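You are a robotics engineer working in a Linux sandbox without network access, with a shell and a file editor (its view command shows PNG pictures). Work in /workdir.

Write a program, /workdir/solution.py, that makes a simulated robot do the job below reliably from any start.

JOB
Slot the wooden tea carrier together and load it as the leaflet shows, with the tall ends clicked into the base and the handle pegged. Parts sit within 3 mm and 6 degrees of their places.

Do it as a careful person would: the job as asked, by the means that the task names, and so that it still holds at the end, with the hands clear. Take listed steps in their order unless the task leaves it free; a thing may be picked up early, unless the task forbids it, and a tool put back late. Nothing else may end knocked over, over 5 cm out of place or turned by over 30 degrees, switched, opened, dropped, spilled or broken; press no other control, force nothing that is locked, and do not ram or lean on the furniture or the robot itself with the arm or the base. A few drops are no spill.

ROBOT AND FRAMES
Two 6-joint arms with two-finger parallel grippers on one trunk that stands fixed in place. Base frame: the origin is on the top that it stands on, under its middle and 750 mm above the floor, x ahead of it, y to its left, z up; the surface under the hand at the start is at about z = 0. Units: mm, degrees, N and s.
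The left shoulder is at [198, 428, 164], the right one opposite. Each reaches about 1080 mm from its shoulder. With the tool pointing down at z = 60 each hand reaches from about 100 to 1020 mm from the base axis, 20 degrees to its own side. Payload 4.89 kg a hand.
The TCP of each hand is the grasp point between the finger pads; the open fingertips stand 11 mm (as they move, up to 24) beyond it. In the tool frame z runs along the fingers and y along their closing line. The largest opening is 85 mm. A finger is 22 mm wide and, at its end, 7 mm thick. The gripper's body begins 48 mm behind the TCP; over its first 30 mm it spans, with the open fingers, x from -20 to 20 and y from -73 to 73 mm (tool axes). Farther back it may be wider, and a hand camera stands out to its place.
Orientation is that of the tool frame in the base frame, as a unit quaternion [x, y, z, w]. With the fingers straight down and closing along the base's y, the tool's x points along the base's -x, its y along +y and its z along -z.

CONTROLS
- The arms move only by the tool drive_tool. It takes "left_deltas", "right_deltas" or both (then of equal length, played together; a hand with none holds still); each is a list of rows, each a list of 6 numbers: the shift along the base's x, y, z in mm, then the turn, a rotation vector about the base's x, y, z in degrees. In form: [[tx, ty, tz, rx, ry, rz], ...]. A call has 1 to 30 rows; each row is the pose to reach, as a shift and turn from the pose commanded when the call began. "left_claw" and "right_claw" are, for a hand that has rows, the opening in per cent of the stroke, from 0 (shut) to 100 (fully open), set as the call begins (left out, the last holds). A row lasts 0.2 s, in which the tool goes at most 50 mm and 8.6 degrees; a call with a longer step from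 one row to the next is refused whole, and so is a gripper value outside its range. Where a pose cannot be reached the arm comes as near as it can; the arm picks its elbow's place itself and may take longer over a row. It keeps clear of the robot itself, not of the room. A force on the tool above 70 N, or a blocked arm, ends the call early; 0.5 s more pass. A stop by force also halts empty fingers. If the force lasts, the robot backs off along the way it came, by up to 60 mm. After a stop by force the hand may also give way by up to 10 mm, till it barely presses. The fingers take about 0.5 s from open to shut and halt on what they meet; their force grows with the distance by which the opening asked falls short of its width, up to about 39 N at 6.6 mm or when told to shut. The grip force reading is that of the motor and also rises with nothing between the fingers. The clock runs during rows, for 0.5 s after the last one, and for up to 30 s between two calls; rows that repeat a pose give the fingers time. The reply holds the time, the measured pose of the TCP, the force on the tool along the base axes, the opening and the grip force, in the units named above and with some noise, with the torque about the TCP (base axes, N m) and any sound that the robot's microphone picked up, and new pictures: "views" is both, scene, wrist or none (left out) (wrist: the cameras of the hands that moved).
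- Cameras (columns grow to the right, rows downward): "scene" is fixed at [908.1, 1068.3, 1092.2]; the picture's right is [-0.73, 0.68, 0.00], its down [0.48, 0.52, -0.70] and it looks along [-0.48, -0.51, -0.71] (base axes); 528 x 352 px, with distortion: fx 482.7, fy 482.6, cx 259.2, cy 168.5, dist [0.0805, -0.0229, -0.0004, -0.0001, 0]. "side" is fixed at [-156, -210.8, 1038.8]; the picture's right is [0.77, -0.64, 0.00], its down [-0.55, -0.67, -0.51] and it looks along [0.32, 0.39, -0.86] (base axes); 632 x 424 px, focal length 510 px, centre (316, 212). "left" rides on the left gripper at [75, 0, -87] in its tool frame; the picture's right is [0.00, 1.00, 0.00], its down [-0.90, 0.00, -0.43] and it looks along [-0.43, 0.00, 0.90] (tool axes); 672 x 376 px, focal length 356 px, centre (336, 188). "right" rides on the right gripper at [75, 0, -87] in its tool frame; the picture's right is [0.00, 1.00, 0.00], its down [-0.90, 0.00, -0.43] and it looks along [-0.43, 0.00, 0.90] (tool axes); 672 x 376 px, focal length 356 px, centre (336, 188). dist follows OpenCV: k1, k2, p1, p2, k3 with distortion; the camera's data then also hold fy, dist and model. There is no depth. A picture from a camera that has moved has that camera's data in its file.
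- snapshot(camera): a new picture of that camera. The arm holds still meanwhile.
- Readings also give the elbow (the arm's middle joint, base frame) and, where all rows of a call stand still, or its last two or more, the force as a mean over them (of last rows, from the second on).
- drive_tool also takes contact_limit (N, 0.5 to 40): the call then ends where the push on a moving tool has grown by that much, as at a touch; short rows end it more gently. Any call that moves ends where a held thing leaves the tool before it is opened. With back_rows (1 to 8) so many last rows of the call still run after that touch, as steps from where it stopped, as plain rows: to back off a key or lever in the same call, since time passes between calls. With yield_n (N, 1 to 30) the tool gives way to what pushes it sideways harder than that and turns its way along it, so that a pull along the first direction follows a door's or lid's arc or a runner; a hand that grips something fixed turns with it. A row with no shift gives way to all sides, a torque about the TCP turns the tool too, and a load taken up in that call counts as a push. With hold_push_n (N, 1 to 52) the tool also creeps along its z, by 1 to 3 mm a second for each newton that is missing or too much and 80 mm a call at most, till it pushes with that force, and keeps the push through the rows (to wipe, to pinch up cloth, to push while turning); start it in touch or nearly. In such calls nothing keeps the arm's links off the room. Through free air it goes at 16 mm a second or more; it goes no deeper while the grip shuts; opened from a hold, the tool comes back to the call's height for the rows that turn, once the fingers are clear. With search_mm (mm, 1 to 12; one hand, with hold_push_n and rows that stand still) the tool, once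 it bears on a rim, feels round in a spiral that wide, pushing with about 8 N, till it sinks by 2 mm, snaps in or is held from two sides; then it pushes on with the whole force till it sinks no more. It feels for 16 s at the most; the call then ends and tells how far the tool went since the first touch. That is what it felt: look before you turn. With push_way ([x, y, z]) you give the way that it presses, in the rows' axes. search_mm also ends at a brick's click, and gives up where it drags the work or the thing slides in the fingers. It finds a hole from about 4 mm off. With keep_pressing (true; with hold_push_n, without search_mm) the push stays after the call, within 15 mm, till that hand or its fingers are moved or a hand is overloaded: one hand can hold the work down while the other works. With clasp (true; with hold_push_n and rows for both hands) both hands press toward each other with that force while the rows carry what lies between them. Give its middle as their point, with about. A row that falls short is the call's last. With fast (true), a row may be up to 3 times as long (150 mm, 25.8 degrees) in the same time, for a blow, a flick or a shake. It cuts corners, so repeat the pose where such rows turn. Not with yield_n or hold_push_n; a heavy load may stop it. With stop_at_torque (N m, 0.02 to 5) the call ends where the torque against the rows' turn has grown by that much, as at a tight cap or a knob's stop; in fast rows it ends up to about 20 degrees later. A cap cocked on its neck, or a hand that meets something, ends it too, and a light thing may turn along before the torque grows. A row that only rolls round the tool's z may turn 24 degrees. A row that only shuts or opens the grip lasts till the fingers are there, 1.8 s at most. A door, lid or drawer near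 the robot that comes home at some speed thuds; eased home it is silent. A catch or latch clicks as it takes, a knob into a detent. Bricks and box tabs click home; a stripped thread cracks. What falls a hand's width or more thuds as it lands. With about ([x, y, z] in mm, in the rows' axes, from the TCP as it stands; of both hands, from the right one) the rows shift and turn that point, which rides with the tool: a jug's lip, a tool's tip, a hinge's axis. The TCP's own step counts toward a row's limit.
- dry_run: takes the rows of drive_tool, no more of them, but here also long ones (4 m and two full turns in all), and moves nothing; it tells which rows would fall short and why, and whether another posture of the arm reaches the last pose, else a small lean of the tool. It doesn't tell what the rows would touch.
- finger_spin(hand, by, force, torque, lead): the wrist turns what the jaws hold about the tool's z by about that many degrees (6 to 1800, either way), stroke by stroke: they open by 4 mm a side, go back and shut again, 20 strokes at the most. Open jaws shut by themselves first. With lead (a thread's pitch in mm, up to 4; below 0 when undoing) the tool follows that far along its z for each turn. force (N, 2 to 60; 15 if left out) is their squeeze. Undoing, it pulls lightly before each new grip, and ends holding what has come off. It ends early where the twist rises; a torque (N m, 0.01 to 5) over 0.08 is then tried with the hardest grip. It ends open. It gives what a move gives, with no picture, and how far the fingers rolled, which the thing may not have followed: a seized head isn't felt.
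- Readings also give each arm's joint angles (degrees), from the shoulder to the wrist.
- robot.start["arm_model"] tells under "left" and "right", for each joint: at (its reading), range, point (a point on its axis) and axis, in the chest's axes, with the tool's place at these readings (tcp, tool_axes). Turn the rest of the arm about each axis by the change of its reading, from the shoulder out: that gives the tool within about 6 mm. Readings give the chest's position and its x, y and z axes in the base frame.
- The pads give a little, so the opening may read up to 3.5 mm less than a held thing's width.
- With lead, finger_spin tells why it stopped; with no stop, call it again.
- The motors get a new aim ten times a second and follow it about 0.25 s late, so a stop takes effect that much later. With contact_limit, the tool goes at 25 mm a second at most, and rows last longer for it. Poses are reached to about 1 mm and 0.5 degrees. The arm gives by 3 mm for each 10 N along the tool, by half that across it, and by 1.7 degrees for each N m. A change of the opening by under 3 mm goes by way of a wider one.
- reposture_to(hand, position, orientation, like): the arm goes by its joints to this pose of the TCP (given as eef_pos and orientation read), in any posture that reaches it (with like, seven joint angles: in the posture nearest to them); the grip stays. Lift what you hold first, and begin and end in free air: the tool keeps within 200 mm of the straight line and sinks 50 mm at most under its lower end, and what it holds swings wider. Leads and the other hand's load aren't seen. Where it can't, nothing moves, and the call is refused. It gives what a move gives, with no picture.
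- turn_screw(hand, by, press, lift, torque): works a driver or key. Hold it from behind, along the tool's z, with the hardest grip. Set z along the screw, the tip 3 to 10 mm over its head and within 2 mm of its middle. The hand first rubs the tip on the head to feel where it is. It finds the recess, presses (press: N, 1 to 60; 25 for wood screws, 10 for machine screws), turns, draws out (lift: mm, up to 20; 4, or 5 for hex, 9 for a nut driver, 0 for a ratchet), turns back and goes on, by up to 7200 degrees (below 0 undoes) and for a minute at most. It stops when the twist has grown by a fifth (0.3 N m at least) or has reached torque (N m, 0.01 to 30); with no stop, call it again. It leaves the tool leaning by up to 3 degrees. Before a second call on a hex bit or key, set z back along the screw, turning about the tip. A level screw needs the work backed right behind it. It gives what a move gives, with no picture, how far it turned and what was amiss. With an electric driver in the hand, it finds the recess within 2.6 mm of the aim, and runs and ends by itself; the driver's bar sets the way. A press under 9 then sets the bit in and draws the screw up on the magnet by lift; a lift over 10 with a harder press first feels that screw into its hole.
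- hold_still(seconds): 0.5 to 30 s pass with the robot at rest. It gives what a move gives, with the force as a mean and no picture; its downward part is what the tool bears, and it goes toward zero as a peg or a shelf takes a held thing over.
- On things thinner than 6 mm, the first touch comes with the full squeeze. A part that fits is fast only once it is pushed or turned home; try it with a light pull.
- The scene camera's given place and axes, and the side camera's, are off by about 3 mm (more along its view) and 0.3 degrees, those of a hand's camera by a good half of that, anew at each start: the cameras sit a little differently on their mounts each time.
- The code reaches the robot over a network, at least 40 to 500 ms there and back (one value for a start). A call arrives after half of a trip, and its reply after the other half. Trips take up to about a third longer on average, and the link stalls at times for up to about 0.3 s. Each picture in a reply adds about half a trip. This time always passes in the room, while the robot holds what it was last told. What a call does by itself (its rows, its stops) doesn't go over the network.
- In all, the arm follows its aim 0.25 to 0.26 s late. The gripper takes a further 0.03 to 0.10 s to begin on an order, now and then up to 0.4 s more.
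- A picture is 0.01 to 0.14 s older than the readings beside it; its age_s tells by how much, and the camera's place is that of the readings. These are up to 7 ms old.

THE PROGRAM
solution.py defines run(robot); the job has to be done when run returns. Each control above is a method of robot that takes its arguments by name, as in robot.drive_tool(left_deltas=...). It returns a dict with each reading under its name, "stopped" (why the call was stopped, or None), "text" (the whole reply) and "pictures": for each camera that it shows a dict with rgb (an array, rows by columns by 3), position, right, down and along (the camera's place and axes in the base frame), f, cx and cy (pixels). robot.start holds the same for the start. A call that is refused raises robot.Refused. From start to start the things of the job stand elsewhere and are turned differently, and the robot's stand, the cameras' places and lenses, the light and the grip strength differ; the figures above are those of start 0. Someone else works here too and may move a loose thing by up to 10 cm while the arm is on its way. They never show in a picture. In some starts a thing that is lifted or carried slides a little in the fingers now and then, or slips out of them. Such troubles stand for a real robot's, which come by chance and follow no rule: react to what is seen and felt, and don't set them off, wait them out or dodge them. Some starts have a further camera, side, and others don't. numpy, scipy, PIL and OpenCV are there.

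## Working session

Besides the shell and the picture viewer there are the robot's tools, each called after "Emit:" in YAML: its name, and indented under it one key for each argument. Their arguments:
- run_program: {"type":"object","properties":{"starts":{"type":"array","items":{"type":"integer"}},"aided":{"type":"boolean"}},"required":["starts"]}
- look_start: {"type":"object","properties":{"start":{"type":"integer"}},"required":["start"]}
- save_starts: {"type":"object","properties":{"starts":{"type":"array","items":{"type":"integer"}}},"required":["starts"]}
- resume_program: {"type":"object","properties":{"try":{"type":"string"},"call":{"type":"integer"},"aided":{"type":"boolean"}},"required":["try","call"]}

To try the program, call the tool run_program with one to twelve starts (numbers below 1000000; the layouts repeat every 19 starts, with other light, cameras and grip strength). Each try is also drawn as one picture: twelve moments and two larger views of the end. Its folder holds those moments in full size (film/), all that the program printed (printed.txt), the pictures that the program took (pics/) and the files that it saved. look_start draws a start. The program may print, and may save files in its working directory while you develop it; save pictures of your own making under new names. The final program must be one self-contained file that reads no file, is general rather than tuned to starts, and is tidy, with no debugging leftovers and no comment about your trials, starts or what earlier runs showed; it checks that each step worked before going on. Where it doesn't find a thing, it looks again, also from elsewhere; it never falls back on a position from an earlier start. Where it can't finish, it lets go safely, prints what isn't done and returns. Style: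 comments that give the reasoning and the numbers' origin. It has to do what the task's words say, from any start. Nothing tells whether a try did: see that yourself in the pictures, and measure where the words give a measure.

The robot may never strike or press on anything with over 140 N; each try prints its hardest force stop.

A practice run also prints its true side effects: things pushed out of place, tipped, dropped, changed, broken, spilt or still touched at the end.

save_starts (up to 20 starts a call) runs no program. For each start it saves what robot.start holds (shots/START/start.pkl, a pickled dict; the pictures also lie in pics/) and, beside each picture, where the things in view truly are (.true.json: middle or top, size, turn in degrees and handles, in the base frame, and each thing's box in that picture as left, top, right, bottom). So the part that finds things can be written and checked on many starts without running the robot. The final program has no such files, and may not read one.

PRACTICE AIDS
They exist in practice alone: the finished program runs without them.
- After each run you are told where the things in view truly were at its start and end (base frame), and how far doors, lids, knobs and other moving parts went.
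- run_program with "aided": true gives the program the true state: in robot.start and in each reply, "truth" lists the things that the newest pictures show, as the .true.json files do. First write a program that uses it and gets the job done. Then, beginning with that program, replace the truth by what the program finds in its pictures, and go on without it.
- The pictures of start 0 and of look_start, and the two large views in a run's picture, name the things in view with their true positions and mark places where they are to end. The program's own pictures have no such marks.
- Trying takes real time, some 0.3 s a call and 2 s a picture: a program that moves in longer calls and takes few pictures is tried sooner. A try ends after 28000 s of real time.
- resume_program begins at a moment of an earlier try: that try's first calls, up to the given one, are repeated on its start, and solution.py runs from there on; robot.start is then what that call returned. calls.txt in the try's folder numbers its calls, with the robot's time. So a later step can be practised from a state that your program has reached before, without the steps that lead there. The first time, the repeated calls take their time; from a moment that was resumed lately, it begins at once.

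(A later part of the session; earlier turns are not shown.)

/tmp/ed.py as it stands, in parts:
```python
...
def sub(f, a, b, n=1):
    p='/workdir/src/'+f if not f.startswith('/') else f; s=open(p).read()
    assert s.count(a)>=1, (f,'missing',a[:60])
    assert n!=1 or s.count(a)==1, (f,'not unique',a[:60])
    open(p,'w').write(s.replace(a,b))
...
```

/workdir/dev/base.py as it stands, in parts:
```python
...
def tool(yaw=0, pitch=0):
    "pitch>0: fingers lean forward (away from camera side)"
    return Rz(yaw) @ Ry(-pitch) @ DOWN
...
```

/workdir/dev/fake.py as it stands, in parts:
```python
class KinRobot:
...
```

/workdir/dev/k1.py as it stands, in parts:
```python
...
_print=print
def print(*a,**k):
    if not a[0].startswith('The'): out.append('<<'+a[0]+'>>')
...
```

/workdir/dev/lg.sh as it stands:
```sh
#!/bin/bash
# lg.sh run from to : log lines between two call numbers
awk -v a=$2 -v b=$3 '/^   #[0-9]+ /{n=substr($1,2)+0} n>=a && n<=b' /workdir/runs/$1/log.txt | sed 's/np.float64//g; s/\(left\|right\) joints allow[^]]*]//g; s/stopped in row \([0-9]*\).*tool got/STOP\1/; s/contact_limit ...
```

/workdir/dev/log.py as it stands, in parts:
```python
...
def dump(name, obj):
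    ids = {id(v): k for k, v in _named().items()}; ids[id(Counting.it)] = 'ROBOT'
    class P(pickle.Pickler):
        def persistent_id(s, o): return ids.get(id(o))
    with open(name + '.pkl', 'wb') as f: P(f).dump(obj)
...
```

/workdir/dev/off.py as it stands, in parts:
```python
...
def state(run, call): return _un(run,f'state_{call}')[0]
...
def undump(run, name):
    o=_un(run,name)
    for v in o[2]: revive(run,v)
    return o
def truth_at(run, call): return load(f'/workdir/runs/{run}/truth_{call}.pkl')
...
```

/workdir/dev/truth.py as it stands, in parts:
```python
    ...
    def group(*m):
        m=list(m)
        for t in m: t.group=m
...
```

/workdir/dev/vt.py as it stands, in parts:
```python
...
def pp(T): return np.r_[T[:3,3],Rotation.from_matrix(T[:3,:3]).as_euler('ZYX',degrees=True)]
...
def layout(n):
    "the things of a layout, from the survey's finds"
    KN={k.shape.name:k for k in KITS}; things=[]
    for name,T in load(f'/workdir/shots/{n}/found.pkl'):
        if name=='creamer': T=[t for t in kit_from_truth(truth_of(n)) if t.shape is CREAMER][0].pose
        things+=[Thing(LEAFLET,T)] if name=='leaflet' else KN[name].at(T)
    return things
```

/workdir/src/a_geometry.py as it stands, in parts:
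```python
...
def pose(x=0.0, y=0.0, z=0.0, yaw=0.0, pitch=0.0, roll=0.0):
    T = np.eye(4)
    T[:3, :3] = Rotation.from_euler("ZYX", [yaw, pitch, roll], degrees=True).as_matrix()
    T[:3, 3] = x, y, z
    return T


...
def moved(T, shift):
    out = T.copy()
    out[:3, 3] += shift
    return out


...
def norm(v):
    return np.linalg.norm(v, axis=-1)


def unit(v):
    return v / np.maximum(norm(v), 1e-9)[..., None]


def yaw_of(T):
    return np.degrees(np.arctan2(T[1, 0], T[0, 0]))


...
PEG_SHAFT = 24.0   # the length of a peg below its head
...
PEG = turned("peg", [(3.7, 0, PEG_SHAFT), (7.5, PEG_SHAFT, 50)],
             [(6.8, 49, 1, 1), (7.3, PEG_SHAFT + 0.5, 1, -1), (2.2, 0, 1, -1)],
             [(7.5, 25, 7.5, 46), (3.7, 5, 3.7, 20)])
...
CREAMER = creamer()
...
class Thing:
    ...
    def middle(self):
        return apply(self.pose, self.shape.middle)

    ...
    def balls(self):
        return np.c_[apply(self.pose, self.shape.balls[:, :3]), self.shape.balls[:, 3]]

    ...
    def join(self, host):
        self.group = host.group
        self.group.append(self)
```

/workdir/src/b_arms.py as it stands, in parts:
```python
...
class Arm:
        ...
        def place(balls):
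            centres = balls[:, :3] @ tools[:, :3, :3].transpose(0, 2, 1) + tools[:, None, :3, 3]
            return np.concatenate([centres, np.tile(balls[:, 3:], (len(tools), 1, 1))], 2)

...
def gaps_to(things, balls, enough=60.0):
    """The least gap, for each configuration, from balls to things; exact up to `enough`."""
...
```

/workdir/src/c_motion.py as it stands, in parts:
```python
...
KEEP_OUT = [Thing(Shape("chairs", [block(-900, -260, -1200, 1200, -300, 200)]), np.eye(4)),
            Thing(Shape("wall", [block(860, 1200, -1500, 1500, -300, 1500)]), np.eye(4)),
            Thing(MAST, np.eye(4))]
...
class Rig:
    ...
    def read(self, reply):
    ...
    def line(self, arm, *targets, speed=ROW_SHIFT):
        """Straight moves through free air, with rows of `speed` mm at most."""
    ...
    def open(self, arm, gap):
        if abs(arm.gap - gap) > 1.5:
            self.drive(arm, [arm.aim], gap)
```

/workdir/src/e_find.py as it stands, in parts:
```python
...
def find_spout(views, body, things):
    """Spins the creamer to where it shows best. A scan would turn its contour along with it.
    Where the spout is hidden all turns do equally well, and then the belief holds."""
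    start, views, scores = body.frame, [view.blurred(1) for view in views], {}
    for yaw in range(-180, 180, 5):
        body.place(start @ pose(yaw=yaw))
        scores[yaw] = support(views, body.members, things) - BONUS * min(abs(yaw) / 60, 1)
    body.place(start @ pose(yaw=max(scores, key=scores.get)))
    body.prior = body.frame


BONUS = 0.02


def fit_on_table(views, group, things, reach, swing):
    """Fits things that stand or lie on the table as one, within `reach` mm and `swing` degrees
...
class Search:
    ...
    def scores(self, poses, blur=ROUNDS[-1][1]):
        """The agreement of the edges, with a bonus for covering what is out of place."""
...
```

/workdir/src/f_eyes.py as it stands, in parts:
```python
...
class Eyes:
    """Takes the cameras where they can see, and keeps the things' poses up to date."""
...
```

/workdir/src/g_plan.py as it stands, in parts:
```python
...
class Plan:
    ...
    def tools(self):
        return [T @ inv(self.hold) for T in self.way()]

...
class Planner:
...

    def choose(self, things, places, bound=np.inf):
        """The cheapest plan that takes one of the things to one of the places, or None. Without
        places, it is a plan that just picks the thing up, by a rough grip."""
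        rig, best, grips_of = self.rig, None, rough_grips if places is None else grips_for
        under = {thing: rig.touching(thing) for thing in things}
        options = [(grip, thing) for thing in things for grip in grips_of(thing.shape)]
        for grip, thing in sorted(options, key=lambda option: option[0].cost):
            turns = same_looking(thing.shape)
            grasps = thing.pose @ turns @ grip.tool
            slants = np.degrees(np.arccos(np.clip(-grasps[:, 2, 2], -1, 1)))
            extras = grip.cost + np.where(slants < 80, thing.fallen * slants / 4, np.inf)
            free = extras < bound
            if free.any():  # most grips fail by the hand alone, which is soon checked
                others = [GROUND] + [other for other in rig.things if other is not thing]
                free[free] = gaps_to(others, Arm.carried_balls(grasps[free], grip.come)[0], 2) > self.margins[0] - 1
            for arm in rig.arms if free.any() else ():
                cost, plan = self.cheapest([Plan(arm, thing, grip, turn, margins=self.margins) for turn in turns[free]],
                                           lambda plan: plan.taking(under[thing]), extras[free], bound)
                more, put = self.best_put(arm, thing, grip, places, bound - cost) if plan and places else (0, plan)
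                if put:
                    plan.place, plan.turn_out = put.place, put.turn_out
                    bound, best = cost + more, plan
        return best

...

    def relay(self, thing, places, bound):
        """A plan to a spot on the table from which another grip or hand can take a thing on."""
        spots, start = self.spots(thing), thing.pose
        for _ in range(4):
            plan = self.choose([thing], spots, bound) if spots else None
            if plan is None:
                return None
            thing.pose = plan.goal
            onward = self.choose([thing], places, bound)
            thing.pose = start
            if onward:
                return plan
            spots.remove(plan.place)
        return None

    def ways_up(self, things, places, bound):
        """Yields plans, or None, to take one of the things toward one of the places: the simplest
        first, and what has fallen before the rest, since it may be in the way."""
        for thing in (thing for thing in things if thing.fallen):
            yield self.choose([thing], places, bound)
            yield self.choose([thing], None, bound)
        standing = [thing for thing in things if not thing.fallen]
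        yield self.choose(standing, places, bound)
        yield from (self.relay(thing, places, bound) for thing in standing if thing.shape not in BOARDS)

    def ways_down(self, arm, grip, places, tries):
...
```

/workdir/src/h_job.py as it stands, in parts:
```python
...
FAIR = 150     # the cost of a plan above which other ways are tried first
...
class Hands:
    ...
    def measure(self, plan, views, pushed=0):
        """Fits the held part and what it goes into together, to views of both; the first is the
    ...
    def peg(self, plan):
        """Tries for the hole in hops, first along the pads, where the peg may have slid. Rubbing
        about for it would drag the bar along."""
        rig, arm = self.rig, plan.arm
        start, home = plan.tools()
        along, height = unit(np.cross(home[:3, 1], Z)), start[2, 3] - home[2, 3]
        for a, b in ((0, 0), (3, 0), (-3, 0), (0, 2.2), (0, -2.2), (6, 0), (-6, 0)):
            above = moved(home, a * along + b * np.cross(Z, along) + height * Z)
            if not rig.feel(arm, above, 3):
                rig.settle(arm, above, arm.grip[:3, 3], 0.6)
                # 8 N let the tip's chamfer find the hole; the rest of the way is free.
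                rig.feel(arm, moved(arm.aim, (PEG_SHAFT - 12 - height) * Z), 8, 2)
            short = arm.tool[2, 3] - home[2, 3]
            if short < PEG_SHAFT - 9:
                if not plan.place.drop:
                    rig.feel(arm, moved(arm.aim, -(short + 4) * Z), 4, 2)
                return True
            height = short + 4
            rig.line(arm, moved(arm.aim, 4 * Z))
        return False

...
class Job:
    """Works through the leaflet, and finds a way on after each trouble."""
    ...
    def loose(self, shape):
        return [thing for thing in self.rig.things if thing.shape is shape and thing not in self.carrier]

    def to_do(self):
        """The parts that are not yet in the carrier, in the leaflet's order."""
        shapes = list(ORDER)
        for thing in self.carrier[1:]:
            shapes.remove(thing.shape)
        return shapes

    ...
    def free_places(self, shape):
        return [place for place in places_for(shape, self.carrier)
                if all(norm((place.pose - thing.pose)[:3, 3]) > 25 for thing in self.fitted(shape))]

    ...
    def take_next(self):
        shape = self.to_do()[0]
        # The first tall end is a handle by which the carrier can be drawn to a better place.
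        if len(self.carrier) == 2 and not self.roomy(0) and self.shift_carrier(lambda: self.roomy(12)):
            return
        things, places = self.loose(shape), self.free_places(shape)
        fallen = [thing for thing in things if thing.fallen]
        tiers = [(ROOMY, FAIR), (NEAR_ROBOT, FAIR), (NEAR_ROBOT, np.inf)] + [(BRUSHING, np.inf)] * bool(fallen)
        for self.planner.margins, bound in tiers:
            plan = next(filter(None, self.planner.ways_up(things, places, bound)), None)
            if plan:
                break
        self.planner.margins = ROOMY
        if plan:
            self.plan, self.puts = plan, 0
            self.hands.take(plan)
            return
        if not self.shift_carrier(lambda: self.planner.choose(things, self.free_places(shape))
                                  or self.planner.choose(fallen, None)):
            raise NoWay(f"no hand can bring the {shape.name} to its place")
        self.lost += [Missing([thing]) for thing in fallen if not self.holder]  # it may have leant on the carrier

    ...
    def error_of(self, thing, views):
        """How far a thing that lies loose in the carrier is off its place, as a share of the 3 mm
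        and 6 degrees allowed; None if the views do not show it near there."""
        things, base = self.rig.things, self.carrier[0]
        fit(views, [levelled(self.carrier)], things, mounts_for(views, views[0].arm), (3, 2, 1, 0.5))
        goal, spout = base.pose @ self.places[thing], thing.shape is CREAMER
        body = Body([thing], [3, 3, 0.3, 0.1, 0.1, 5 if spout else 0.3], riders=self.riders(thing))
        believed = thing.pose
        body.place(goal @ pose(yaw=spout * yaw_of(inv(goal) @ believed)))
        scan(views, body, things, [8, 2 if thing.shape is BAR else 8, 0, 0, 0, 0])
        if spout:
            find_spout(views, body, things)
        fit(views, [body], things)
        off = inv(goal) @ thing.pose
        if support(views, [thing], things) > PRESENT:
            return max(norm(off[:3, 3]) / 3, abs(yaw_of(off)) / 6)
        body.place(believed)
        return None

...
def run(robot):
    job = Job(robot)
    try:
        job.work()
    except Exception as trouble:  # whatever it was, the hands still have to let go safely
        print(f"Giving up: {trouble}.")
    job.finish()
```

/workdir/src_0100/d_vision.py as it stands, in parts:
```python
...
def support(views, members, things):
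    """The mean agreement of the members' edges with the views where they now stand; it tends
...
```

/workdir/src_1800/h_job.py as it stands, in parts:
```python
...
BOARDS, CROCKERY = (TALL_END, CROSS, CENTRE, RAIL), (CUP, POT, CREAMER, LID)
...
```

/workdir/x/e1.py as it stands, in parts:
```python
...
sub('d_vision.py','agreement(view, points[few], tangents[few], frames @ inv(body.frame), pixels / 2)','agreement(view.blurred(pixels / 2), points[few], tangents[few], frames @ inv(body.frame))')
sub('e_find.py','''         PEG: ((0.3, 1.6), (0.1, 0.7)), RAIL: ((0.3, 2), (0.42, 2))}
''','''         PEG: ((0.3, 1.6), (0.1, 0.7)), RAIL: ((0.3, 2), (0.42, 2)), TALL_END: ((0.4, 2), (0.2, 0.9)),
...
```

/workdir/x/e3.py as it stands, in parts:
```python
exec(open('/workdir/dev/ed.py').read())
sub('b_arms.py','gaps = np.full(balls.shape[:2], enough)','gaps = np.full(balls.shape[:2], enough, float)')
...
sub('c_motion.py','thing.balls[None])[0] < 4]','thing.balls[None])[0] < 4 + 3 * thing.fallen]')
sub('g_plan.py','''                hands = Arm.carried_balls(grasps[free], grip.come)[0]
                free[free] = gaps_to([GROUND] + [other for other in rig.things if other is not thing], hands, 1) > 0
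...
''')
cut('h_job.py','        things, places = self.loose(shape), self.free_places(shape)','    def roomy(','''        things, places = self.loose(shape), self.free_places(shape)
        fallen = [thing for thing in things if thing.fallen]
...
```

```bash
cd /workdir; python3 - <<'E'
exec(open('/workdir/dev/ed.py').read())
sub('e_find.py','''    for yaw in range(0, 360, 8):
        body.place(start @ pose(yaw=yaw))
        scores[yaw] = support(views, body.members, things) + BONUS * (yaw == 0)
''','''    for yaw in range(-180, 180, 5):
        body.place(start @ pose(yaw=yaw))
        scores[yaw] = support(views, body.members, things) - BONUS * min(abs(yaw) / 60, 1)
''')
E
./build.sh; for b in 0.03; do for m in near far; do echo "== $b $m"; B=$b python3 dev/b6.py $m all| cut -c1-120; done; done
```

```text
3092 solution.py
== 0.03 near
0 150 37 >6 1 >15 0 rms of rest 2.33 sup 0.53 cpu 0.09
150 250 71 >6 1 >15 1 rms of rest 1.24 sup 0.62 cpu 0.09
250 350 74 >6 3 >15 0 rms of rest 2.11 sup 0.66 cpu 0.09
350 470 84 >6 9 >15 3 rms of rest 2.31 sup 0.64 cpu 0.09
127 None 7 sd [0.57 0.48 1.21] mean [-0.05  0.01 -0.17  0.54] yaw>3 4 >6 0
033_start65/c646_cre.pkl [ 0.4 -0.5 -0.   0.2] True
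033_start67/c719_cre.pkl [-0.4 -0.4 -3.7  0.6] False
033_start70/c725_cre.pkl [ 2.5 -1.3  0.   0.3] True
033_start72/c637_cre.pkl [0.7 0.6 3.8 0.5] False
033_start72/c803_cre.pkl [-1.1  0.8  3.1  0.6] False
033_start74/c711_cre.pkl [-0.7 -0.1  2.   0.3] True
034_start80/c1301_cre.pkl [ 0.3 -0.1 -3.9  0.6] False
034_start88/c843_cre.pkl [-2.   0.4  3.   0.2] True
037_start104/c747_cre.pkl [-0.1 -0.6  0.   0.3] True
037_start108/c778_cre.pkl [ 0.2 -0.9 -1.   0.4] True
037_start112/c691_cre.pkl [-1.   0.1  0.   0.3] True
== 0.03 far
0 150 37 >6 2 >15 2 rms of rest 2.34 sup 0.53 cpu 0.09
150 250 71 >6 2 >15 2 rms of rest 1.26 sup 0.62 cpu 0.09
250 350 74 >6 8 >15 4 rms of rest 2.07 sup 0.65 cpu 0.09
350 470 84 >6 18 >15 14 rms of rest 2.5 sup 0.63 cpu 0.09
127 None 7 sd [ 0.57  0.49 21.62] mean [-0.07  0.02 -2.64  0.54] yaw>3 15 >6 13
033_start65/c646_cre.pkl [-0.1 -0.6 43.7  0.2] True
033_start66/c909_cre.pkl [-0.4 -0.2  3.1  0.6] False
033_start70/c725_cre.pkl [ -2.8   0.6 -16.6   0.3] True
033_start72/c637_cre.pkl [-1.  -0.3 23.1  0.5] False
033_start72/c722_cre.pkl [-1.  -0.7 -8.8  0.4] False
033_start73/c754_cre.pkl [-0.4  0.7  5.4  0.5] False
033_start74/c711_cre.pkl [  0.6   0.2 -13.1   0.2] True
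033_start75/c881_cre.pkl [ -0.6   0.1 -22.7   0.5] False
034_start79/c700_cre.pkl [ 1.3  0.6 60.3  0.5] False
034_start88/c838_cre.pkl [ -0.1   0.1 -83.3   0.4] False
034_start88/c843_cre.pkl [ -0.6  -2.  -80.1   0.2] True
034_start88/c861_cre.pkl [ -0.3   0.2 -81.9   0.4] False
037_start104/c735_cre.pkl [  0.1   0.6 -89.1   0.4] False
037_start104/c741_cre.pkl [ -0.3   1.  -84.5   0.4] False
037_start104/c747_cre.pkl [ 0.1  0.6 -1.1  0.2] True
037_start106/c699_cre.pkl [  0.1  -0.2 -80.6   0.4] False
037_start106/c720_cre.pkl [-0.4  0.7 67.9  0.5] False
037_start106/c747_cre.pkl [-0.4  0.7 66.1  0.4] False
037_start106/c801_cre.pkl [-0.5  0.2 18.2  0.5] False
037_start107/c681_cre.pkl [ -0.4  -0.8 -86.5   0.5] False
037_start108/c778_cre.pkl [ 0.1  0.9 18.   0.3] True
037_start112/c691_cre.pkl [-0.  -1.  84.5  0.2] True
```

```bash
cd /workdir; python3 - <<'E'
exec(open('/workdir/dev/ed.py').read())
sub('e_find.py','''- BONUS * min(abs(yaw) / 60, 1)''','''- 0.03 * min(abs(yaw) / 60, 1)''')
sub('e_find.py','''BONUS = 0.02


''','')
sub('h_job.py','''        if spout:
            find_spout(''','''        if spout and not self.holder:  # the fingers may hide it
            find_spout(''')
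sub('g_plan.py','''    def choose(self, things, places, bound=np.inf):
        """The cheapest plan that takes one of the things to one of the places, or None. Without
        places, it is a plan that just picks the thing up, by a rough grip."""
        rig, best, grips_of = self.rig, None, rough_grips if places is None else grips_for
''','''    def choose(self, things, places, bound=np.inf, grips_of=grips_for):
        """The cheapest plan that takes one of the things to one of the places, or None. Without
        places, it is a plan that just picks the thing up."""
        rig, best = self.rig, None
''')
sub('g_plan.py','''    def relay(self, thing, places, bound):''','''    def relay(self, thing, places, bound, grips_of):''')
sub('g_plan.py','''plan = self.choose([thing], spots, bound) if spots else None''','''plan = self.choose([thing], spots, bound, grips_of) if spots else None''')
sub('g_plan.py','''            yield self.choose([thing], None, bound)
''','''            yield self.choose([thing], None, bound, rough_grips)
''')
sub('g_plan.py','''        yield from (self.relay(thing, places, bound) for thing in standing if thing.shape not in BOARDS)
''','''        for grips_of in (grips_for, rough_grips):
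            yield from (self.relay(thing, places, bound, grips_of) for thing in standing if thing.shape not in BOARDS)
''')
sub('h_job.py','''self.planner.choose(fallen, None)):''','''self.planner.choose(fallen, None, np.inf, rough_grips)):''')
E
./build.sh; grep -n "choose(.*None" dev/*.py | cut -c1-150; cat > /tmp/t1.py <<'E'
exec(open('/workdir/dev/off.py').read())
job=state('037_start103',623); rig,pl=job.rig,job.planner
cr,=job.loose(CREAMER); places=job.free_places(CREAMER); pl.shunned=[]
t0=time.time()
for p in pl.ways_up([cr],places,FAIR): print(p and (p.arm.name,p.grip.cost,pp(p.grip.tool),p.grip.width,pp(p.goal)),time.time()-t0)
E
python3 /tmp/t1.py; cat dev/k1.py | head -70
```

```text
3090 solution.py
None 0.7559123039245605
None 1.860867977142334
('right', 0, array([  1.65,  -2.85,  72.3 , 120.  , -15.  , 180.  ]), 43, array([180., -60.,   0., 180.,   0.,   0.])) 7.581440210342407
"whole job on the kinematic stand-in, with seeing and feeling left out"
import warnings; warnings.simplefilter('ignore')
exec(open('/workdir/dev/vt.py').read()); exec(open('/workdir/dev/fake.py').read())
def look(s,arm):
    s.robot.pics+=1
    return Sight(arm,s.rig.other(arm),arm.tool,arm.q,s.robot.start['pictures'][arm.name])
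Eyes.look=look; Eyes.confirm=lambda *a,**k: True
def fit(*a,**k): pass
def support(*a,**k): return 1
Hands.measure=lambda *a,**k: None
def lower(s,plan): s.rig.clicks+=plan.thing.shape is TALL_END; s.rig.line(plan.arm,plan.putting()[0].poses[-1]); return True
Hands.lower=lower; Hands.slide=lambda s,p: lower(s,p); Hands.peg=lambda s,p: lower(s,p); Hands.peg_top=lambda *a: 0
Job.inspect=lambda s: setattr(s,"inspected",True); Job.error_of=lambda *a: 0
_grasp=Hands.grasp
def grasp(s,plan,r):
    s.rig.robot.width=plan.grip.width
    lean=np.degrees(np.arccos(-plan.grasp[2,2]))
    out.append(f'{plan.thing.name[:3]}:{plan.arm.name[0]}'+(f'{lean:.0f}' if lean>1 else '')+('>?' if plan.place is None else '>T' if plan.place.host is GROUND else '')+(f'>{pp(inv(plan.thing.pose)@plan.place.pose)[[0,1,3]].round()}' if plan.place and plan.thing.group[0].shape is BASE else ''))
    return _grasp(s,plan,r)
Hands.grasp=grasp
_watch=Hands.watch
def watch(s,plan,**a):
    v=_watch(s,plan,**a)
    if v and a: out.append('(T%s)'%(inv(plan.thing.pose)@v[0].camera)[:3,3].round())
    if not v: out.append('(noview%s)'%('T' if a else ''))
    return v
Hands.watch=watch
def survey(s):
    s.rig.things=layout(n)
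    for a in s.rig.arms: s.rig.line(a,moved(a.tool,(420-a.tool[2,3])*Z))
Eyes.survey=survey
_print=print
def print(*a,**k):
    if not a[0].startswith('The'): out.append('<<'+a[0]+'>>')
PATIENCE=1
if __name__=='__main__':
  for n in map(int,sys.argv[1:]):
    rb=KinRobot(n); out=[]; t0=time.time(); run(rb)
    _print(n,f'{time.time()-t0:.0f}s calls {rb.calls} rows {rb.rows} pics {rb.pics}',' '.join(out),flush=True)
```

```bash
cd /workdir; cat > dev/k8.py <<'E'
"k8.py FROM TO: the kinematic job on layouts in which some loose things have been moved by up to 10 cm"
import sys; a,b=map(int,sys.argv[1:3]); __name__='lib'; exec(open('/workdir/dev/k1.py').read())
PATIENCE=2
def shuffled(n,seed):
    r=np.random.default_rng(seed); T=layout(n%19)
    for t in T:
        if t is t.group[0]:
            d=pose(*r.normal(0,1,2))
            for u in t.group: u.pose=d@u.pose
    for t in T:
        if t.shape.round and r.random()<0.35:
            old=t.pose
            for _ in range(50):
                t.pose=moved(old,pose(yaw=r.uniform(0,360))[:3,0]*r.uniform(30,100))
                if -70<t.middle[0]<660 and gaps_to([o for o in T+KEEP_OUT if o is not t],t.balls[None])[0]>12 and min(norm(t.middle[:2]-h) for h in HUBS)>135: break
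            else: t.pose=old
    return T
def survey(s):
    global HUBS
    HUBS=[a.hub[:2] for a in s.rig.arms]; s.rig.things=shuffled(n,n)
    for a in s.rig.arms: s.rig.line(a,moved(a.tool,(420-a.tool[2,3])*Z))
Eyes.survey=survey
_fin=Job.finish
def finish(s):
    if s.to_do():
        ids={id(v):k for k,v in globals().items() if isinstance(v,(type,Shape,Thing))}; ids[id(s.rig.robot)]='ROBOT'
        class P(pickle.Pickler):
            def persistent_id(s,o): return ids.get(id(o))
        os.makedirs(f'/workdir/runs/k8_start{n}',exist_ok=True); P(open(f'/workdir/runs/k8_start{n}/state_0.pkl','wb')).dump((s,None))
    _fin(s)
Job.finish=finish
import os
for n in range(a,b):
    rb=KinRobot(n%19); out=[]; t0=time.time(); run(rb)
    _print(n,n%19,f'{time.time()-t0:.0f}s',' '.join(o for o in out if '>' in o or 'noview' in o),flush=True)
E
export OMP_NUM_THREADS=1; (nohup python3 dev/k8.py 0 60 > /tmp/k8a.txt 2>&1 &) ; (nohup python3 dev/k8.py 60 120 > /tmp/k8b.txt 2>&1 &); sleep 5; dev/lg.sh 037_start109 560 660 150 | grep -v "snap" | grep -v "^ #" | cut -c1-220; dev/lg.sh 037_start109 820 953 150 | grep -v "^ #" | cut -c1-200
```

```text
 peg False [-5.3 0.3 27.9 0. 0.2 -0.1]
 measured m600 peg 2 slip [ 0.2 0. -0.1 -0. -0.7 -0. ] host [ 1.2 0.1 0. -0. ] sup [58 39] goal [ 2.7 -0.8 46.6 0. -1.2 -0. ] TRUE [-130.2 0.1 168. ] 
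 peg False [-7.1 -1.2 28.2 -0. 0. 0. ]
>> Trouble: the peg does not go into its place.
== step at #639 real 1781s cpu 58s
 confirm base True [0.8 0.6 0.1] 0.61
 measured m648 peg 2 slip [-0.3 0. 0.2 0. 0.8 -0. ] host [ 0.7 0.3 0.3 -0.1] sup [62 33] goal [-2.7 -1.8 45.6 0.2 0.3 -0.3] TRUE [-130.5 1.9 167. ] ti
 peg True [ 0.6 0.1 0.7 0.3 -0. 0.1]
 lower True [-0.9 0.2 0.5 0.1 -0.1 -0.1]
 error c825 sugar pot 2 0.44 [-1.2 0.4 0.1 0. ] sup 0.7 TRUE [ 0.3 -38.3 38. ] tilt 0 yaw 59 mine-true [-0. 0. 0.] tilt 0.0
>> The sugar pot is in its place.
== step at #825 real 2313s cpu 86s
GRASP creamer [ 88.4 -263.5 0. -152.3 -0. 0. ] left grip [ 0. -0. 74.7 -0. 0. 180. ] to base [ 0. 37. 18. 90. 0. 0.] drop 0
>> Trouble: the right hand fell short of [ -92. -256. 643.].
== step at #828 real 2323s cpu 87s
GRASP creamer [ 88.4 -263.5 0. -152.3 -0. 0. ] left grip [ -0. 0. 74.7 180. 0. 180. ] to base [ 0. 37. 18. 90. 0. 0.] drop 0
 confirm creamer True [0.9 0.7 1.1] 0.6
 confirm creamer True [-0. -0.2 -0.7] 0.53
 grasped at [ 87.9 -264.3 -0. -151.9 0. 0. ] hold off [-0. 0. 0.3 0. 0.3 0. ]
== step at #839 real 2351s cpu 88s
 confirm base True [-0.3 0.5 -0.3] 0.66
 measured m848 creamer 2 slip [-0.2 -0.2 -0.3 0.1 -0.2 -0. ] host [0.3 0.3 0.3 0.1] sup [46 54] goal [ 4.9 -5.2 130.3 0.2 -0.5 -0.7] TRUE [ 5.3 41.1 1
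 lower True [-0.7 0. -0.2 0. -0.2 -0.1]
 error c863 creamer 2 0.4 [-1. 0.6 -0.1 2.2] sup 0.52 TRUE [ 0.1 35.4 46. ] tilt 0 yaw 1 mine-true [-0.6 0.7 -0.2] tilt 0.1
>> The creamer is in its place.
== step at #863 real 2416s cpu 90s
GRASP lid [35.6 98.3 0. 0. -0. 0. ] left grip [ -0. 0. 36.5 180. 0. 180. ] to sugar pot [ 0. 0. 51.5 0. 0. 0. ] drop 0
 confirm lid True [0.7 0.3 0. ] 0.79
 confirm lid True [-0.2 -0.8 0. ] 0.7
 grasped at [36. 97.8 -0. 0. -0. 0. ] hold off [0.5 0. 0.5 0. 0.2 0. ]
== step at #874 real 2441s cpu 90s
 confirm base True [-0.2 -0.6 -0.1] 0.68
 measured m882 lid 2 slip [ 0.2 -0.3 -0.8 -0.3 1. 0. ] host [ 0.2 -0.3 -0.3 0. ] sup [47 57] goal [-4.6 -0.6 83.5 -0. 1.7 0.3] TRUE [ 1.1 -43.3 158. ]
 measured m893 lid 2 slip [-1.4 1.9 -0.3 -0.2 0.8 -0. ] host [ 0.1 0.1 -0.1 -0. ] sup [16 22] goal [ 0.7 2.4 -0.3 0. 0.8 0.4] TRUE [ 0.5 -39.3 74. ] t
 lower True [ 0.7 2.4 -0.3 0. 0.8 0.4]
 error c898 lid 2 0.65 [-1.9 0.3 -0. 0. ] sup 0.59 TRUE [ 0.5 -39.3 74. ] tilt 0 yaw 47 mine-true [-0.8 0.3 -0.1] tilt 0.1
 error c901 lid 3 0.67 [-2. 0.3 0. -0. ] sup 0.61 TRUE [ 0.5 -39.3 74. ] tilt 0 yaw 47 mine-true [-0.9 0.4 0. ] tilt 0.0
>> The lid is in its place.
== step at #901 real 2516s cpu 93s
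>> mend lid 0.67
GRASP lid [261.5 198.5 69.9 -98.1 0. -0. ] left grip [ -0. 0. 36.5 180. 0. 180. ] to base [ 0. -37. 69.5 90. 0. 0. ] drop 0
 confirm base True [-0.2 -0.2 -0. ] 0.67
 confirm base True [0.1 0.5 0. ] 0.7
 grasped at [261.5 198.9 69.9 -98.1 0. -0. ] hold off [-1.7 0. -0.4 0. 0.1 0. ]
 error c914 lid 2 0.77 [-2.2 -0.5 -0.4 -0. ] sup 0.4 TRUE [ 0.5 -39.3 74. ] tilt 0 yaw 47 mine-true [-0.1 0.1 -0.5] tilt 0.1
 error c917 lid 2 None [0. 0. 0. 0.] sup 0.32 TRUE [ 0.2 -37.3 74. ] tilt 0 yaw 47 mine-true [-0.2 0.1 -0.1] tilt 0.2
 error c922 lid 2 0.18 [-0.2 0.4 -0.2 0. ] sup 0.56 TRUE [ 0.2 -37.3 74. ] tilt 0 yaw 47 mine-true [-0.6 0.1 -0.3] tilt 0.1
== step at #922 real 2567s cpu 95s
 confirm base True [ 0.4 0. -0. ] 0.72
 error c928 handle bar 2 1.32 [ 3.9 0.3 0.4 -0.2] sup 0.73 TRUE [ -3. -0.4 113. ] tilt 0 yaw 0 mine-true [-1. 0.2 0.4] tilt 0.1
 error c931 handle bar 3 1.32 [ 3.9 0.3 0.4 -0.2] sup 0.73 TRUE [ -3. -0.4 113. ] tilt 0 yaw 0 mine-true [-0.9 0.2 0.4] tilt 0.1
 error c931 cup 2 0.47 [ 1.3 0.5 -0. 0. ] sup 0.78 TRUE [76.4 38.1 43. ] tilt 0 yaw 21 mine-true [-0.2 0.3 -0.1] tilt 0.1
 error c931 cup 2 0.39 [ 0.6 -1. -0.1 0. ] sup 0.75 TRUE [-76.4 -38.1 43. ] tilt 0 yaw -49 mine-true [-0.7 0.8 -0.1] tilt 0.0
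 error c931 cup 2 0.35 [-0.4 1. -0. -0. ] sup 0.79 TRUE [ 76. -37.7 43. ] tilt 0 yaw -52 mine-true [-0.7 -0.1 -0. ] tilt 0.1
 error c931 cup 2 0.37 [ 0.3 -1.1 -0. -0. ] sup 0.78 TRUE [-76.9 36.6 43. ] tilt 0 yaw -26 mine-true [-0.2 0.1 -0.1] tilt 0.0
 error c931 creamer 2 0.41 [-1. 0.8 0.1 1.8] sup 0.57 TRUE [ 0. 35.4 46. ] tilt 0 yaw 1 mine-true [-0.8 0.7 0.1] tilt 0.1
 error c931 lid 2 0.14 [-0.1 0.4 -0.2 -0. ] sup 0.58 TRUE [ 0.2 -37.3 74. ] tilt 0 yaw 47 mine-true [-0.6 0.3 -0.2] tilt 0.1
== step at #931 real 2597s cpu 99s
>> mend handle bar 1.32
GRASP handle bar [259.7 159.2 115.8 -8.2 0. 0. ] left grip [ 0. -0. 21.9 -0. 0. 180. ] to base [ 0. 0. 115. 180. 0. 0.] drop 0
 confirm base True [ 0.1 -0.5 -0. ] 0.71
 confirm base True [-0.1 0.2 0. ] 0.69
 grasped at [259.7 159.6 115.8 -8.3 0. 0.1] hold off [-0. 0. 0.9 0. -0.1 0. ]
 error c953 handle bar 2 0.24 [ 0.1 -0.5 0.5 -0. ] sup 0.72 TRUE [ 0. 0. 113.] tilt 0 yaw 0 mine-true [-0. 0.6 0.5] tilt 0.1
>> The carrier is assembled and loaded.
== end at #953 real 2640s cpu 102s
```

```bash
cd /workdir; dev/lg.sh 037_start109 440 660 260 | grep -v "^ #" | cut -c1-260; dev/lg.sh 037_start109 600 612 150 | grep "^ #"
```

```text
 peg False [-7.6 -1.1 27.6 0.3 0.4 -0.1]
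 measured m462 peg 2 slip [-0.4 0.1 0.4 -0.1 0.2 0. ] host [ 2. 0.4 -0.2 -0. ] sup [34 34] goal [ 2.6 0.6 46.1 -0.2 -0.1 -0. ] TRUE [132.4 -1.2 168. ] tilt 2 yaw 55 mine-true [-0.2 1. -0.7] tilt 0.1
 peg True [-0.3 1.5 -0.2 -0.4 -0.1 -0.4]
 peg top 2.0
>> The peg is in its place.
== step at #491 real 1441s cpu 54s
GRASP peg [196.9 425.3 0. 0. -0. 0. ] right grip [-11.5 0. 53.2 180. 30. 180. ] to handle bar [130. 0. -10. 0. 0. 0.] drop 0
 confirm peg True [ 1.2 0.5 -0. ] 0.68
 confirm peg True [-0.7 0.3 0. ] 0.55
 grasped at [197.4 426.1 0. 0. -0. 0. ] hold off [-0.7 0. -0.4 0. -0. 0. ]
== step at #504 real 1478s cpu 55s
 confirm base True [-0.2 1. -0.1] 0.71
 measured m512 peg 2 slip [-1.2 0.1 -0.7 -0.1 1.6 0. ] host [1.2 0.6 0.3 0.1] sup [56 46] goal [-0. 1.3 45.8 0.2 1.6 0.5] TRUE [-130.4 1.1 167. ] tilt 1 yaw -83 mine-true [-0.4 0.7 0.3] tilt 1.7
 peg False [-5.3 -0.1 29.3 0.1 0.2 -0.1]
 measured m555 peg 2 slip [ 0.7 0. 0.5 -0. -0.4 0. ] host [ 0.5 -0.4 0.1 0. ] sup [63 42] goal [-1.2 -1.1 43.8 0.1 -0.1 -0.1] TRUE [-132.2 -0.2 165. ] tilt 1 yaw -82 mine-true [-0.8 -0.3 0.3] tilt 0.2
 peg False [-5.3 0.3 27.9 0. 0.2 -0.1]
 measured m600 peg 2 slip [ 0.2 0. -0.1 -0. -0.7 -0. ] host [ 1.2 0.1 0. -0. ] sup [58 39] goal [ 2.7 -0.8 46.6 0. -1.2 -0. ] TRUE [-130.2 0.1 168. ] tilt 2 yaw -83 mine-true [-0.6 -0.3 -0. ] tilt 1.2
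 peg False [-7.1 -1.2 28.2 -0. 0. 0. ]
>> Trouble: the peg does not go into its place.
== step at #639 real 1781s cpu 58s
 confirm base True [0.8 0.6 0.1] 0.61
 measured m648 peg 2 slip [-0.3 0. 0.2 0. 0.8 -0. ] host [ 0.7 0.3 0.3 -0.1] sup [62 33] goal [-2.7 -1.8 45.6 0.2 0.3 -0.3] TRUE [-130.5 1.9 167. ] tilt 1 yaw -82 mine-true [-0.9 0.2 -0.3] tilt 0.5
 peg True [ 0.6 0.1 0.7 0.3 -0. 0.1]
 #600 snap right
 #601 t876 r 1 {'cl': 3} [398.7 140.6 203.1] F [0.8 1.1 0.4] gap 14.7 
 #602 t877 r 2 [399.9 139.6 201.5] F [ 0.6 -0.4 -0.1] gap 14.7 
 #603 t878 r 2 [400.4 140.6 202.7] F [-0.2 -0.1 0.7] gap 14.7 
 #604 t879 r 2 [399.8 139.7 202.8] F [ 0.8 -0.1 0.7] gap 14.7 
 #605 t882 r 17 {'cl': 8} [401.7 141. 181.2] F [ 0.2 -0.9 1.9] gap 14.7 STOP14
 #606 t883 r 1 [401.1 140.5 184.3] F [ 1. -0.6 -0.2] gap 14.7 
 #607 t884 r 2 {'cl': 3} [396.4 140.4 185.8] F [-0.5 -0.3 0.9] gap 14.7 
 #608 t885 r 2 [396.8 141.2 184.2] F [ 0.1 -0.5 0.3] gap 14.7 
 #609 t886 r 2 [397.7 140.2 185.4] F [ 0. 0.1 -0.1] gap 14.7 
 #610 t887 r 2 [397.7 140.2 185.3] F [ 0.3 1.1 -0.1] gap 14.7 
 #611 t889 r 9 {'cl': 8} [397.2 140.9 181.1] F [-0.2 0. 1.7] gap 14.7 STOP6
 #612 t890 r 1 [396.9 140.6 184.4] F [-0.6 -0.1 0. ] gap 14.7 
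```

```bash
cd /workdir; cat > /tmp/t2.py <<'E'
exec(open('/workdir/dev/off.py').read())
run='037_start109'
for f in sorted(glob.glob(f'/workdir/runs/{run}/m*.pkl'),key=lambda f:int(f.split('/m')[-1][:-4])):
    n=int(f.split('/m')[-1][:-4])
    if not 380<n<660: continue
    hands,plan,views,k=undump(run,f'm{n}')
    if plan.thing.shape is not PEG: continue
    hands.measure(plan,views,**k)
    ts=[t for v in views for t in truth_at(run,v.call)]
    b=[t for t in ts if t['name']=='grooved base'][-1]; R=pose(yaw=b['yaw'])[:3,:3]
    bar=[t for t in ts if t['name']=='handle bar'][-1]; pg=max((t for t in ts if 'peg' in t['name']),key=lambda t:t['centre'][2])
    B=plan.place.host; base=B.group[0]
    rel=lambda p,q:R.T@(np.array(p)-q)
    print(n,plan.arm.name,'base yaw',b['yaw'],round(yaw_of(base.pose),1),'bar true',rel(bar['centre'],b['centre']).round(1),bar['yaw'],bar['tilt'],'mine',rel(B.middle,base.middle).round(1),'| peg-bar true',rel(pg['centre'],bar['centre']).round(1),pg['tilt'],'mine',rel(plan.thing.middle,B.middle).round(1), 'tool y',(R.T@plan.arm.tool[:3,1]).round(2))
E
python3 /tmp/t2.py; dev/lg.sh 037_start109 512 556 150 | grep "STOP\|peg"; cat /tmp/k8?.txt
```

```text
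415 right base yaw -8.0 172.3 bar true [ -2.   -0.3 113. ] 172.0 0 mine [ -1.3  -0.1 113.4] | peg-bar true [-130.2   -0.1   54. ] 1 mine [-129.7   -1.3   52.9] tool y [ 0.01 -1.   -0.01]
462 right base yaw -8.0 172.3 bar true [  0.   0. 113.] 172.0 0 mine [  0.4  -0.1 113.3] | peg-bar true [-132.4    0.6   55. ] 2 mine [-132.6   -0.4   54. ] tool y [-0.01 -1.   -0.01]
512 right base yaw -8.0 172.1 bar true [  1.    0.1 113. ] 172.0 0 mine [  1.5  -0.3 113.4] | peg-bar true [129.4  -1.   54. ] 1 mine [129.3  -1.3  53.9] tool y [ 0.   -1.    0.01]
555 right base yaw -8.0 172.1 bar true [  1.    0.1 113. ] 172.0 0 mine [  1.9  -0.2 113.4] | peg-bar true [131.2   0.3  52. ] 1 mine [131.2   0.9  51.8] tool y [-0. -1. -0.]
600 right base yaw -8.0 172.1 bar true [  3.    0.4 113. ] 172.0 0 mine [  3.   -0.2 113.4] | peg-bar true [127.3  -0.3  55. ] 2 mine [127.9   0.6  54.6] tool y [-0. -1. -0.]
648 right base yaw -8.0 172.0 bar true [  3.    0.4 113. ] 172.0 0 mine [  4.   -0.2 113.4] | peg-bar true [127.6  -2.3  54. ] 1 mine [127.5  -1.9  53.3] tool y [-0.    1.   -0.01]
 measured m512 peg 2 slip [-1.2 0.1 -0.7 -0.1 1.6 0. ] host [1.2 0.6 0.3 0.1] sup [56 46] goal [-0. 1.3 45.8 0.2 1.6 0.5] TRUE [-130.4 1.1 167. ] tilt
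 #515 t787 r 17 {'cl': 8} [398.9 142.3 180. ] F [ 0.2 -0.4 1.1] gap 14.7 STOP14
 #521 t793 r 9 {'cl': 8} [397. 140.7 179.6] F [-0.2 -0.5 0.7] gap 14.7 STOP6
 #527 t800 r 9 {'cl': 8} [402. 139.5 180.1] F [0.6 0.2 1.4] gap 14.7 STOP5
 #533 t806 r 9 {'cl': 8} [399.4 138.8 179.1] F [-0.6 0.5 0.2] gap 14.7 STOP7
 #537 t810 r 8 {'cl': 8} [400. 143.2 180.2] F [-0.2 -0.6 2.8] gap 14.7 STOP5
 #543 t817 r 9 {'cl': 8} [393.4 142. 180.2] F [0.3 0.1 1.1] gap 14.7 STOP6
 #549 t823 r 9 {'cl': 8} [404.6 139.6 181. ] F [ 0.1 -0.4 2.3] gap 14.7 STOP5
 peg False [-5.3 -0.1 29.3 0.1 0.2 -0.1]
 measured m555 peg 2 slip [ 0.7 0. 0.5 -0. -0.4 0. ] host [ 0.5 -0.4 0.1 0. ] sup [63 42] goal [-1.2 -1.1 43.8 0.1 -0.1 -0.1] TRUE [-132.2 -0.2 165. ]
```

```bash
cd /workdir; python3 - <<'E'
import glob,re,collections
C=collections.Counter()
for f in sorted(glob.glob('runs/03[2347]*/log.txt')):
    hops=None
    for l in open(f):
        if l.startswith(' measured') and ' peg ' in l[:25]: hops=0; nv=l.split()[3]
        elif hops is not None and "'contact_limit': 8" in l: hops+=1
        elif hops is not None and l.startswith('  peg '):
            C[(nv,l.split()[1],hops)]+=1; hops=None
print(sorted(C.items()))
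E
cat /tmp/k8?.txt
```

```text
[(('2', 'False', 6), 3), (('2', 'False', 7), 15), (('2', 'True', 1), 51), (('2', 'True', 2), 1), (('2', 'True', 3), 7), (('2', 'True', 4), 8), (('2', 'True', 5), 5)]
0 0 34s 
60 3 37s 
```

```bash
cd /workdir; python3 - <<'E'
exec(open('/workdir/dev/ed.py').read())
sub('h_job.py','''        """Tries for the hole in hops, first along the pads, where the peg may have slid. Rubbing
        about for it would drag the bar along."""
        rig, arm = self.rig, plan.arm
        start, home = plan.tools()
        along, height = unit(np.cross(home[:3, 1], Z)), start[2, 3] - home[2, 3]
        for a, b in ((0, 0), (3, 0), (-3, 0), (0, 2.2), (0, -2.2), (6, 0), (-6, 0)):
''','''        """Tries for the hole in hops from 4 mm above the bar. The tip finds it from about 1 mm off,
        so the hops go round a hexagon, and then along the pads, where the peg may have slid.
        Rubbing about for it would drag the bar along."""
        rig, arm = self.rig, plan.arm
        home, height = plan.tools()[-1], PEG_SHAFT + 4
        along = unit(np.cross(home[:3, 1], Z))
        for a, b in ((0, 0), (-1.8, 0), (0.9, 1.6), (0.9, -1.6), (-0.9, 1.6), (-0.9, -1.6), (1.8, 0),
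                     (-3.6, 0), (3.6, 0)):
''')
E
grep -n "PEG_SHAFT" src/a_geometry.py | head -3; sed -n '/def peg(self/,/return False/p' src/h_job.py; cat /tmp/k8?.txt
```

```text
272:PEG_SHAFT = 24.0   # the length of a peg below its head
387:PEG = turned("peg", [(3.7, 0, PEG_SHAFT), (7.5, PEG_SHAFT, 50)],
388:             [(6.8, 49, 1, 1), (7.3, PEG_SHAFT + 0.5, 1, -1), (2.2, 0, 1, -1)],
    def peg(self, plan):
        """Tries for the hole in hops from 4 mm above the bar. The tip finds it from about 1 mm off,
        so the hops go round a hexagon, and then along the pads, where the peg may have slid.
        Rubbing about for it would drag the bar along."""
        rig, arm = self.rig, plan.arm
        home, height = plan.tools()[-1], PEG_SHAFT + 4
        along = unit(np.cross(home[:3, 1], Z))
        for a, b in ((0, 0), (-1.8, 0), (0.9, 1.6), (0.9, -1.6), (-0.9, 1.6), (-0.9, -1.6), (1.8, 0),
                     (-3.6, 0), (3.6, 0)):
            above = moved(home, a * along + b * np.cross(Z, along) + height * Z)
            if not rig.feel(arm, above, 3):
                rig.settle(arm, above, arm.grip[:3, 3], 0.6)
                # 8 N let the tip's chamfer find the hole; the rest of the way is free.
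                rig.feel(arm, moved(arm.aim, (PEG_SHAFT - 12 - height) * Z), 8, 2)
            short = arm.tool[2, 3] - home[2, 3]
            if short < PEG_SHAFT - 9:
                if not plan.place.drop:
                    rig.feel(arm, moved(arm.aim, -(short + 4) * Z), 4, 2)
                return True
            height = short + 4
            rig.line(arm, moved(arm.aim, 4 * Z))
        return False
0 0 34s 
1 1 30s 
60 3 37s 
61 4 32s 
```

```bash
cd /workdir; grep -A4 "^   #82[67] " runs/037_start109/log.txt | cut -c1-420 | head -12;  dev/lg.sh 037_start102 290 345 200 | grep -v snap | cut -c1-200
```

```text
   #826 t1233 l 1 {'left_claw': 71.76470588235294} [ 90.9 198.3 333.6] F [ 0.  -0.4 -0.5] gap 61.4 left joints allow a turn about the tool's z of: [250.0, -90.0]
   #827 t1238 r 25  [-15.2 -26.8 591.8] F [-0.1  1.2 -1.2] gap 13.0 right hand out of reach, approached as far as the arm can: row 19 (row 19: the arm would meet the robot's body; short by 34.0 mm and 1.0 degrees) right joints allow a turn about the tool's z of: [190.0, -150.0]
   #828 t1239 r 6  [ 70.   75.7 540.1] F [-0.1  0.1  0.1] gap 13.0 right joints allow a turn about the tool's z of: [200.0, -140.0]
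>> Trouble: the right hand fell short of [ -92. -256.  643.].
== step at #828 real 2323s cpu 87s
GRASP creamer [  88.4 -263.5    0.  -152.3   -0.     0. ] left grip [ -0.    0.   74.7 180.    0.  180. ] to base [ 0. 37. 18. 90.  0.  0.] drop 0
 #290 t589 l 18 [572.5 132.3 317.5] F [ 0.3 0.3 -0.3] gap 18.0 
 #291 t594 l 17 [ 289.1 -233.7 189.3] F [ 0. -0.1 -1. ] gap 18.0 
 confirm base False [0. 0. 0.] 0.0
 #293 t600 r 20 [ 624.2 -457.5 368.3] F [-1.1 0. -0.3] gap 16.0 
 #294 t604 r 19 [ 267.8 -982.9 276.9] F [-0.7 -0.6 0.4] gap 16.0 
 #295 t609 r 19 [-388. -741.5 332.5] F [-0.4 0.7 -0.5] gap 16.0 
 #296 t615 r 19 [ 143.9 -897.5 391.5] F [ 0.5 -0.2 -0.3] gap 16.0 
 #297 t620 r 19 [ 517.2 -594.8 416.3] F [ 0.1 -0.2 -0.2] gap 16.0 
 #298 t625 r 19 [ 599.7 -193.3 397.9] F [ 0.7 -1.1 0.5] gap 16.0 
 #299 t630 r 19 [351.8 184. 363.2] F [-0.3 0.5 0.9] gap 16.0 
 confirm base True [-0. 0.5 -0.1] 0.74
 #301 t634 r 13 [ 396.8 -112.1 551.8] F [-0.5 -1.2 0.5] gap 16.0 
 #302 t638 r 12 [ 238.9 -286.8 637. ] F [-0.1 0.3 -0.5] gap 16.0 
 #303 t639 l 3 [ 289.9 -234.1 155.5] F [ 0.7 -0.1 -0.5] gap 18.0 
 #304 t641 l 3 {'cl': 3} [ 287.7 -232.5 137.8] F [-0.4 -0.5 -0.3] gap 18.0 
 #305 t646 r 14 [ 92.6 -80.9 382.5] F [-0.9 -0.7 0.1] gap 16.0 
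 #307 t652 r 20 [ 440.6 -105.4 563.6] F [-0.3 1.1 0.5] gap 16.0 
 #308 t657 r 20 [ 347.9 -671.9 575.2] F [-0.7 -0.4 0.6] gap 16.0 
 #309 t662 r 20 [ 385.2 -670.7 491.9] F [-0.5 0. 1. ] gap 16.0 
 #310 t666 r 20 [ 561.8 -374.4 379.8] F [ 0.2 -0.3 0.4] gap 16.0 
 #311 t671 r 19 [450. -9.5 261.6] F [-0.1 -0.4 -0.4] gap 16.0 
 measured m313 handle bar 3 slip [-1.1 0.1 -0.9 0.1 4. -0. ] host [ 1.1 -1. 0.3 0.2] sup [72 68 66] goal [-283. 3. -7.8 -0.1 4.3 -0.2] TRUE [-283. 3.7 105. ] tilt 4 yaw 0 mine-true [ 0.6 -0.8 0.2] til
>> Trouble: there is no room to put the handle bar in as it is held.
 #314 t676 l 9 {'cl': 8} [ 287.7 -233. 202.8] F [-0.4 0.3 -1.5] gap 18.0 
== step at #314 real 1094s cpu 37s
 #315 t680 r 13 [ 445.2 -219.7 486.5] F [0.2 0.7 0.1] gap 16.0 
 #316 t684 r 13 [ 268.3 -341.7 637.1] F [ 0.2 1.2 -0.8] gap 16.0 
 #317 t685 l 3 [ 290.2 -233.5 189.8] F [-0.1 -0.1 0. ] gap 18.0 
 confirm base False [0. 0. 0.] 0.0
 #319 t690 r 14 [ 443.4 -141.2 538.4] F [-0.1 -0.2 -0.3] gap 16.0 
 #320 t693 r 13 [351.6 186.3 362.8] F [-0.7 0. 0. ] gap 16.0 
 confirm base True [-1. 0.9 -0.3] 0.75
 #322 t698 r 13 [ 396.9 -112.7 550.1] F [-0.8 -0.4 0.6] gap 16.0 
 #323 t701 r 12 [ 238.6 -287.4 637.5] F [-0.1 0.2 -0.1] gap 16.0 
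 #324 t703 l 4 [ 287.2 -233.6 154.7] F [-0.6 0.3 -0.3] gap 18.0 
 #325 t705 l 3 {'cl': 3} [ 287.4 -233.9 136.4] F [ 0.6 0.9 -0.4] gap 18.0 
 #326 t709 r 14 [ 94.9 -81.9 380.1] F [-0.3 -0.4 0.2] gap 16.0 
 #328 t712 r 4 [104.6 -73.6 297.8] F [-0.3 -0.8 -0.3] gap 16.0 
 measured m330 handle bar 3 slip [-0.4 0.1 0.5 -0. 0.1 -0.1] host [ 1.2 -0.3 -0. 0.2] sup [66 68 64] goal [-282.4 1.4 0.4 -0.4 0.1 -0.1] TRUE [-283. 2.2 114. ] tilt 0 yaw 0 mine-true [ 0.6 -0.8 -0.6] 
 #331 t715 l 2 [ 288.9 -234.5 137.5] F [ 0.1 -0.5 -0.4] gap 18.0 
 #332 t716 l 2 [ 289.6 -234.3 136.4] F [-0.3 -0.2 -0.3] gap 18.0 
 #333 t717 l 2 [ 291.3 -232.6 136.8] F [-0.7 -0.3 0.2] gap 18.0 
 #334 t720 l 21 {'cl': 3} [ 292.7 -218.6 137.1] F [ 0.7 0.4 -0.5] gap 18.0 STOP12
 #335 t723 r 5 [ 99.9 -65.2 381.1] F [ 0.8 -1.3 -0.1] gap 16.0 
 #337 t726 r 6 [151.9 -31. 262.1] F [ 0.8 0. -0.5] gap 16.0 
 measured m339 handle bar 3 slip [-0.2 0.1 0.3 0.1 0. 0. ] host [-0.2 1.1 0.2 0.1] sup [60 65 64] goal [-266.7 -4. -0.1 -0.6 0.3 -0.2] TRUE [-267. -2. 114.] tilt 0 yaw 0 mine-true [ 0.4 -2. -1.1] tilt
 #340 t729 l 3 {'cl': 3} [ 291.2 -231.6 135.3] F [ 0.5 0.4 -0.4] gap 18.0 
 #341 t732 r 6 [100.3 -75.3 379.8] F [-0.2 0.3 -0.5] gap 16.0 
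 #343 t735 r 5 [124.7 -10.6 328.4] F [ 0. -0.2 -0.1] gap 16.0 
 measured m345 handle bar 3 slip [ 0.1 0. -0.2 0. 0. -0. ] host [ 0.4 -0.8 0. -0.1] sup [62 68 58] goal [-280. -3. -1.8 -0.5 0.3 -0.2] TRUE [-281. -1.5 112. ] tilt 0 yaw 0 mine-true [ 1. -1.5 -0.8] ti
```

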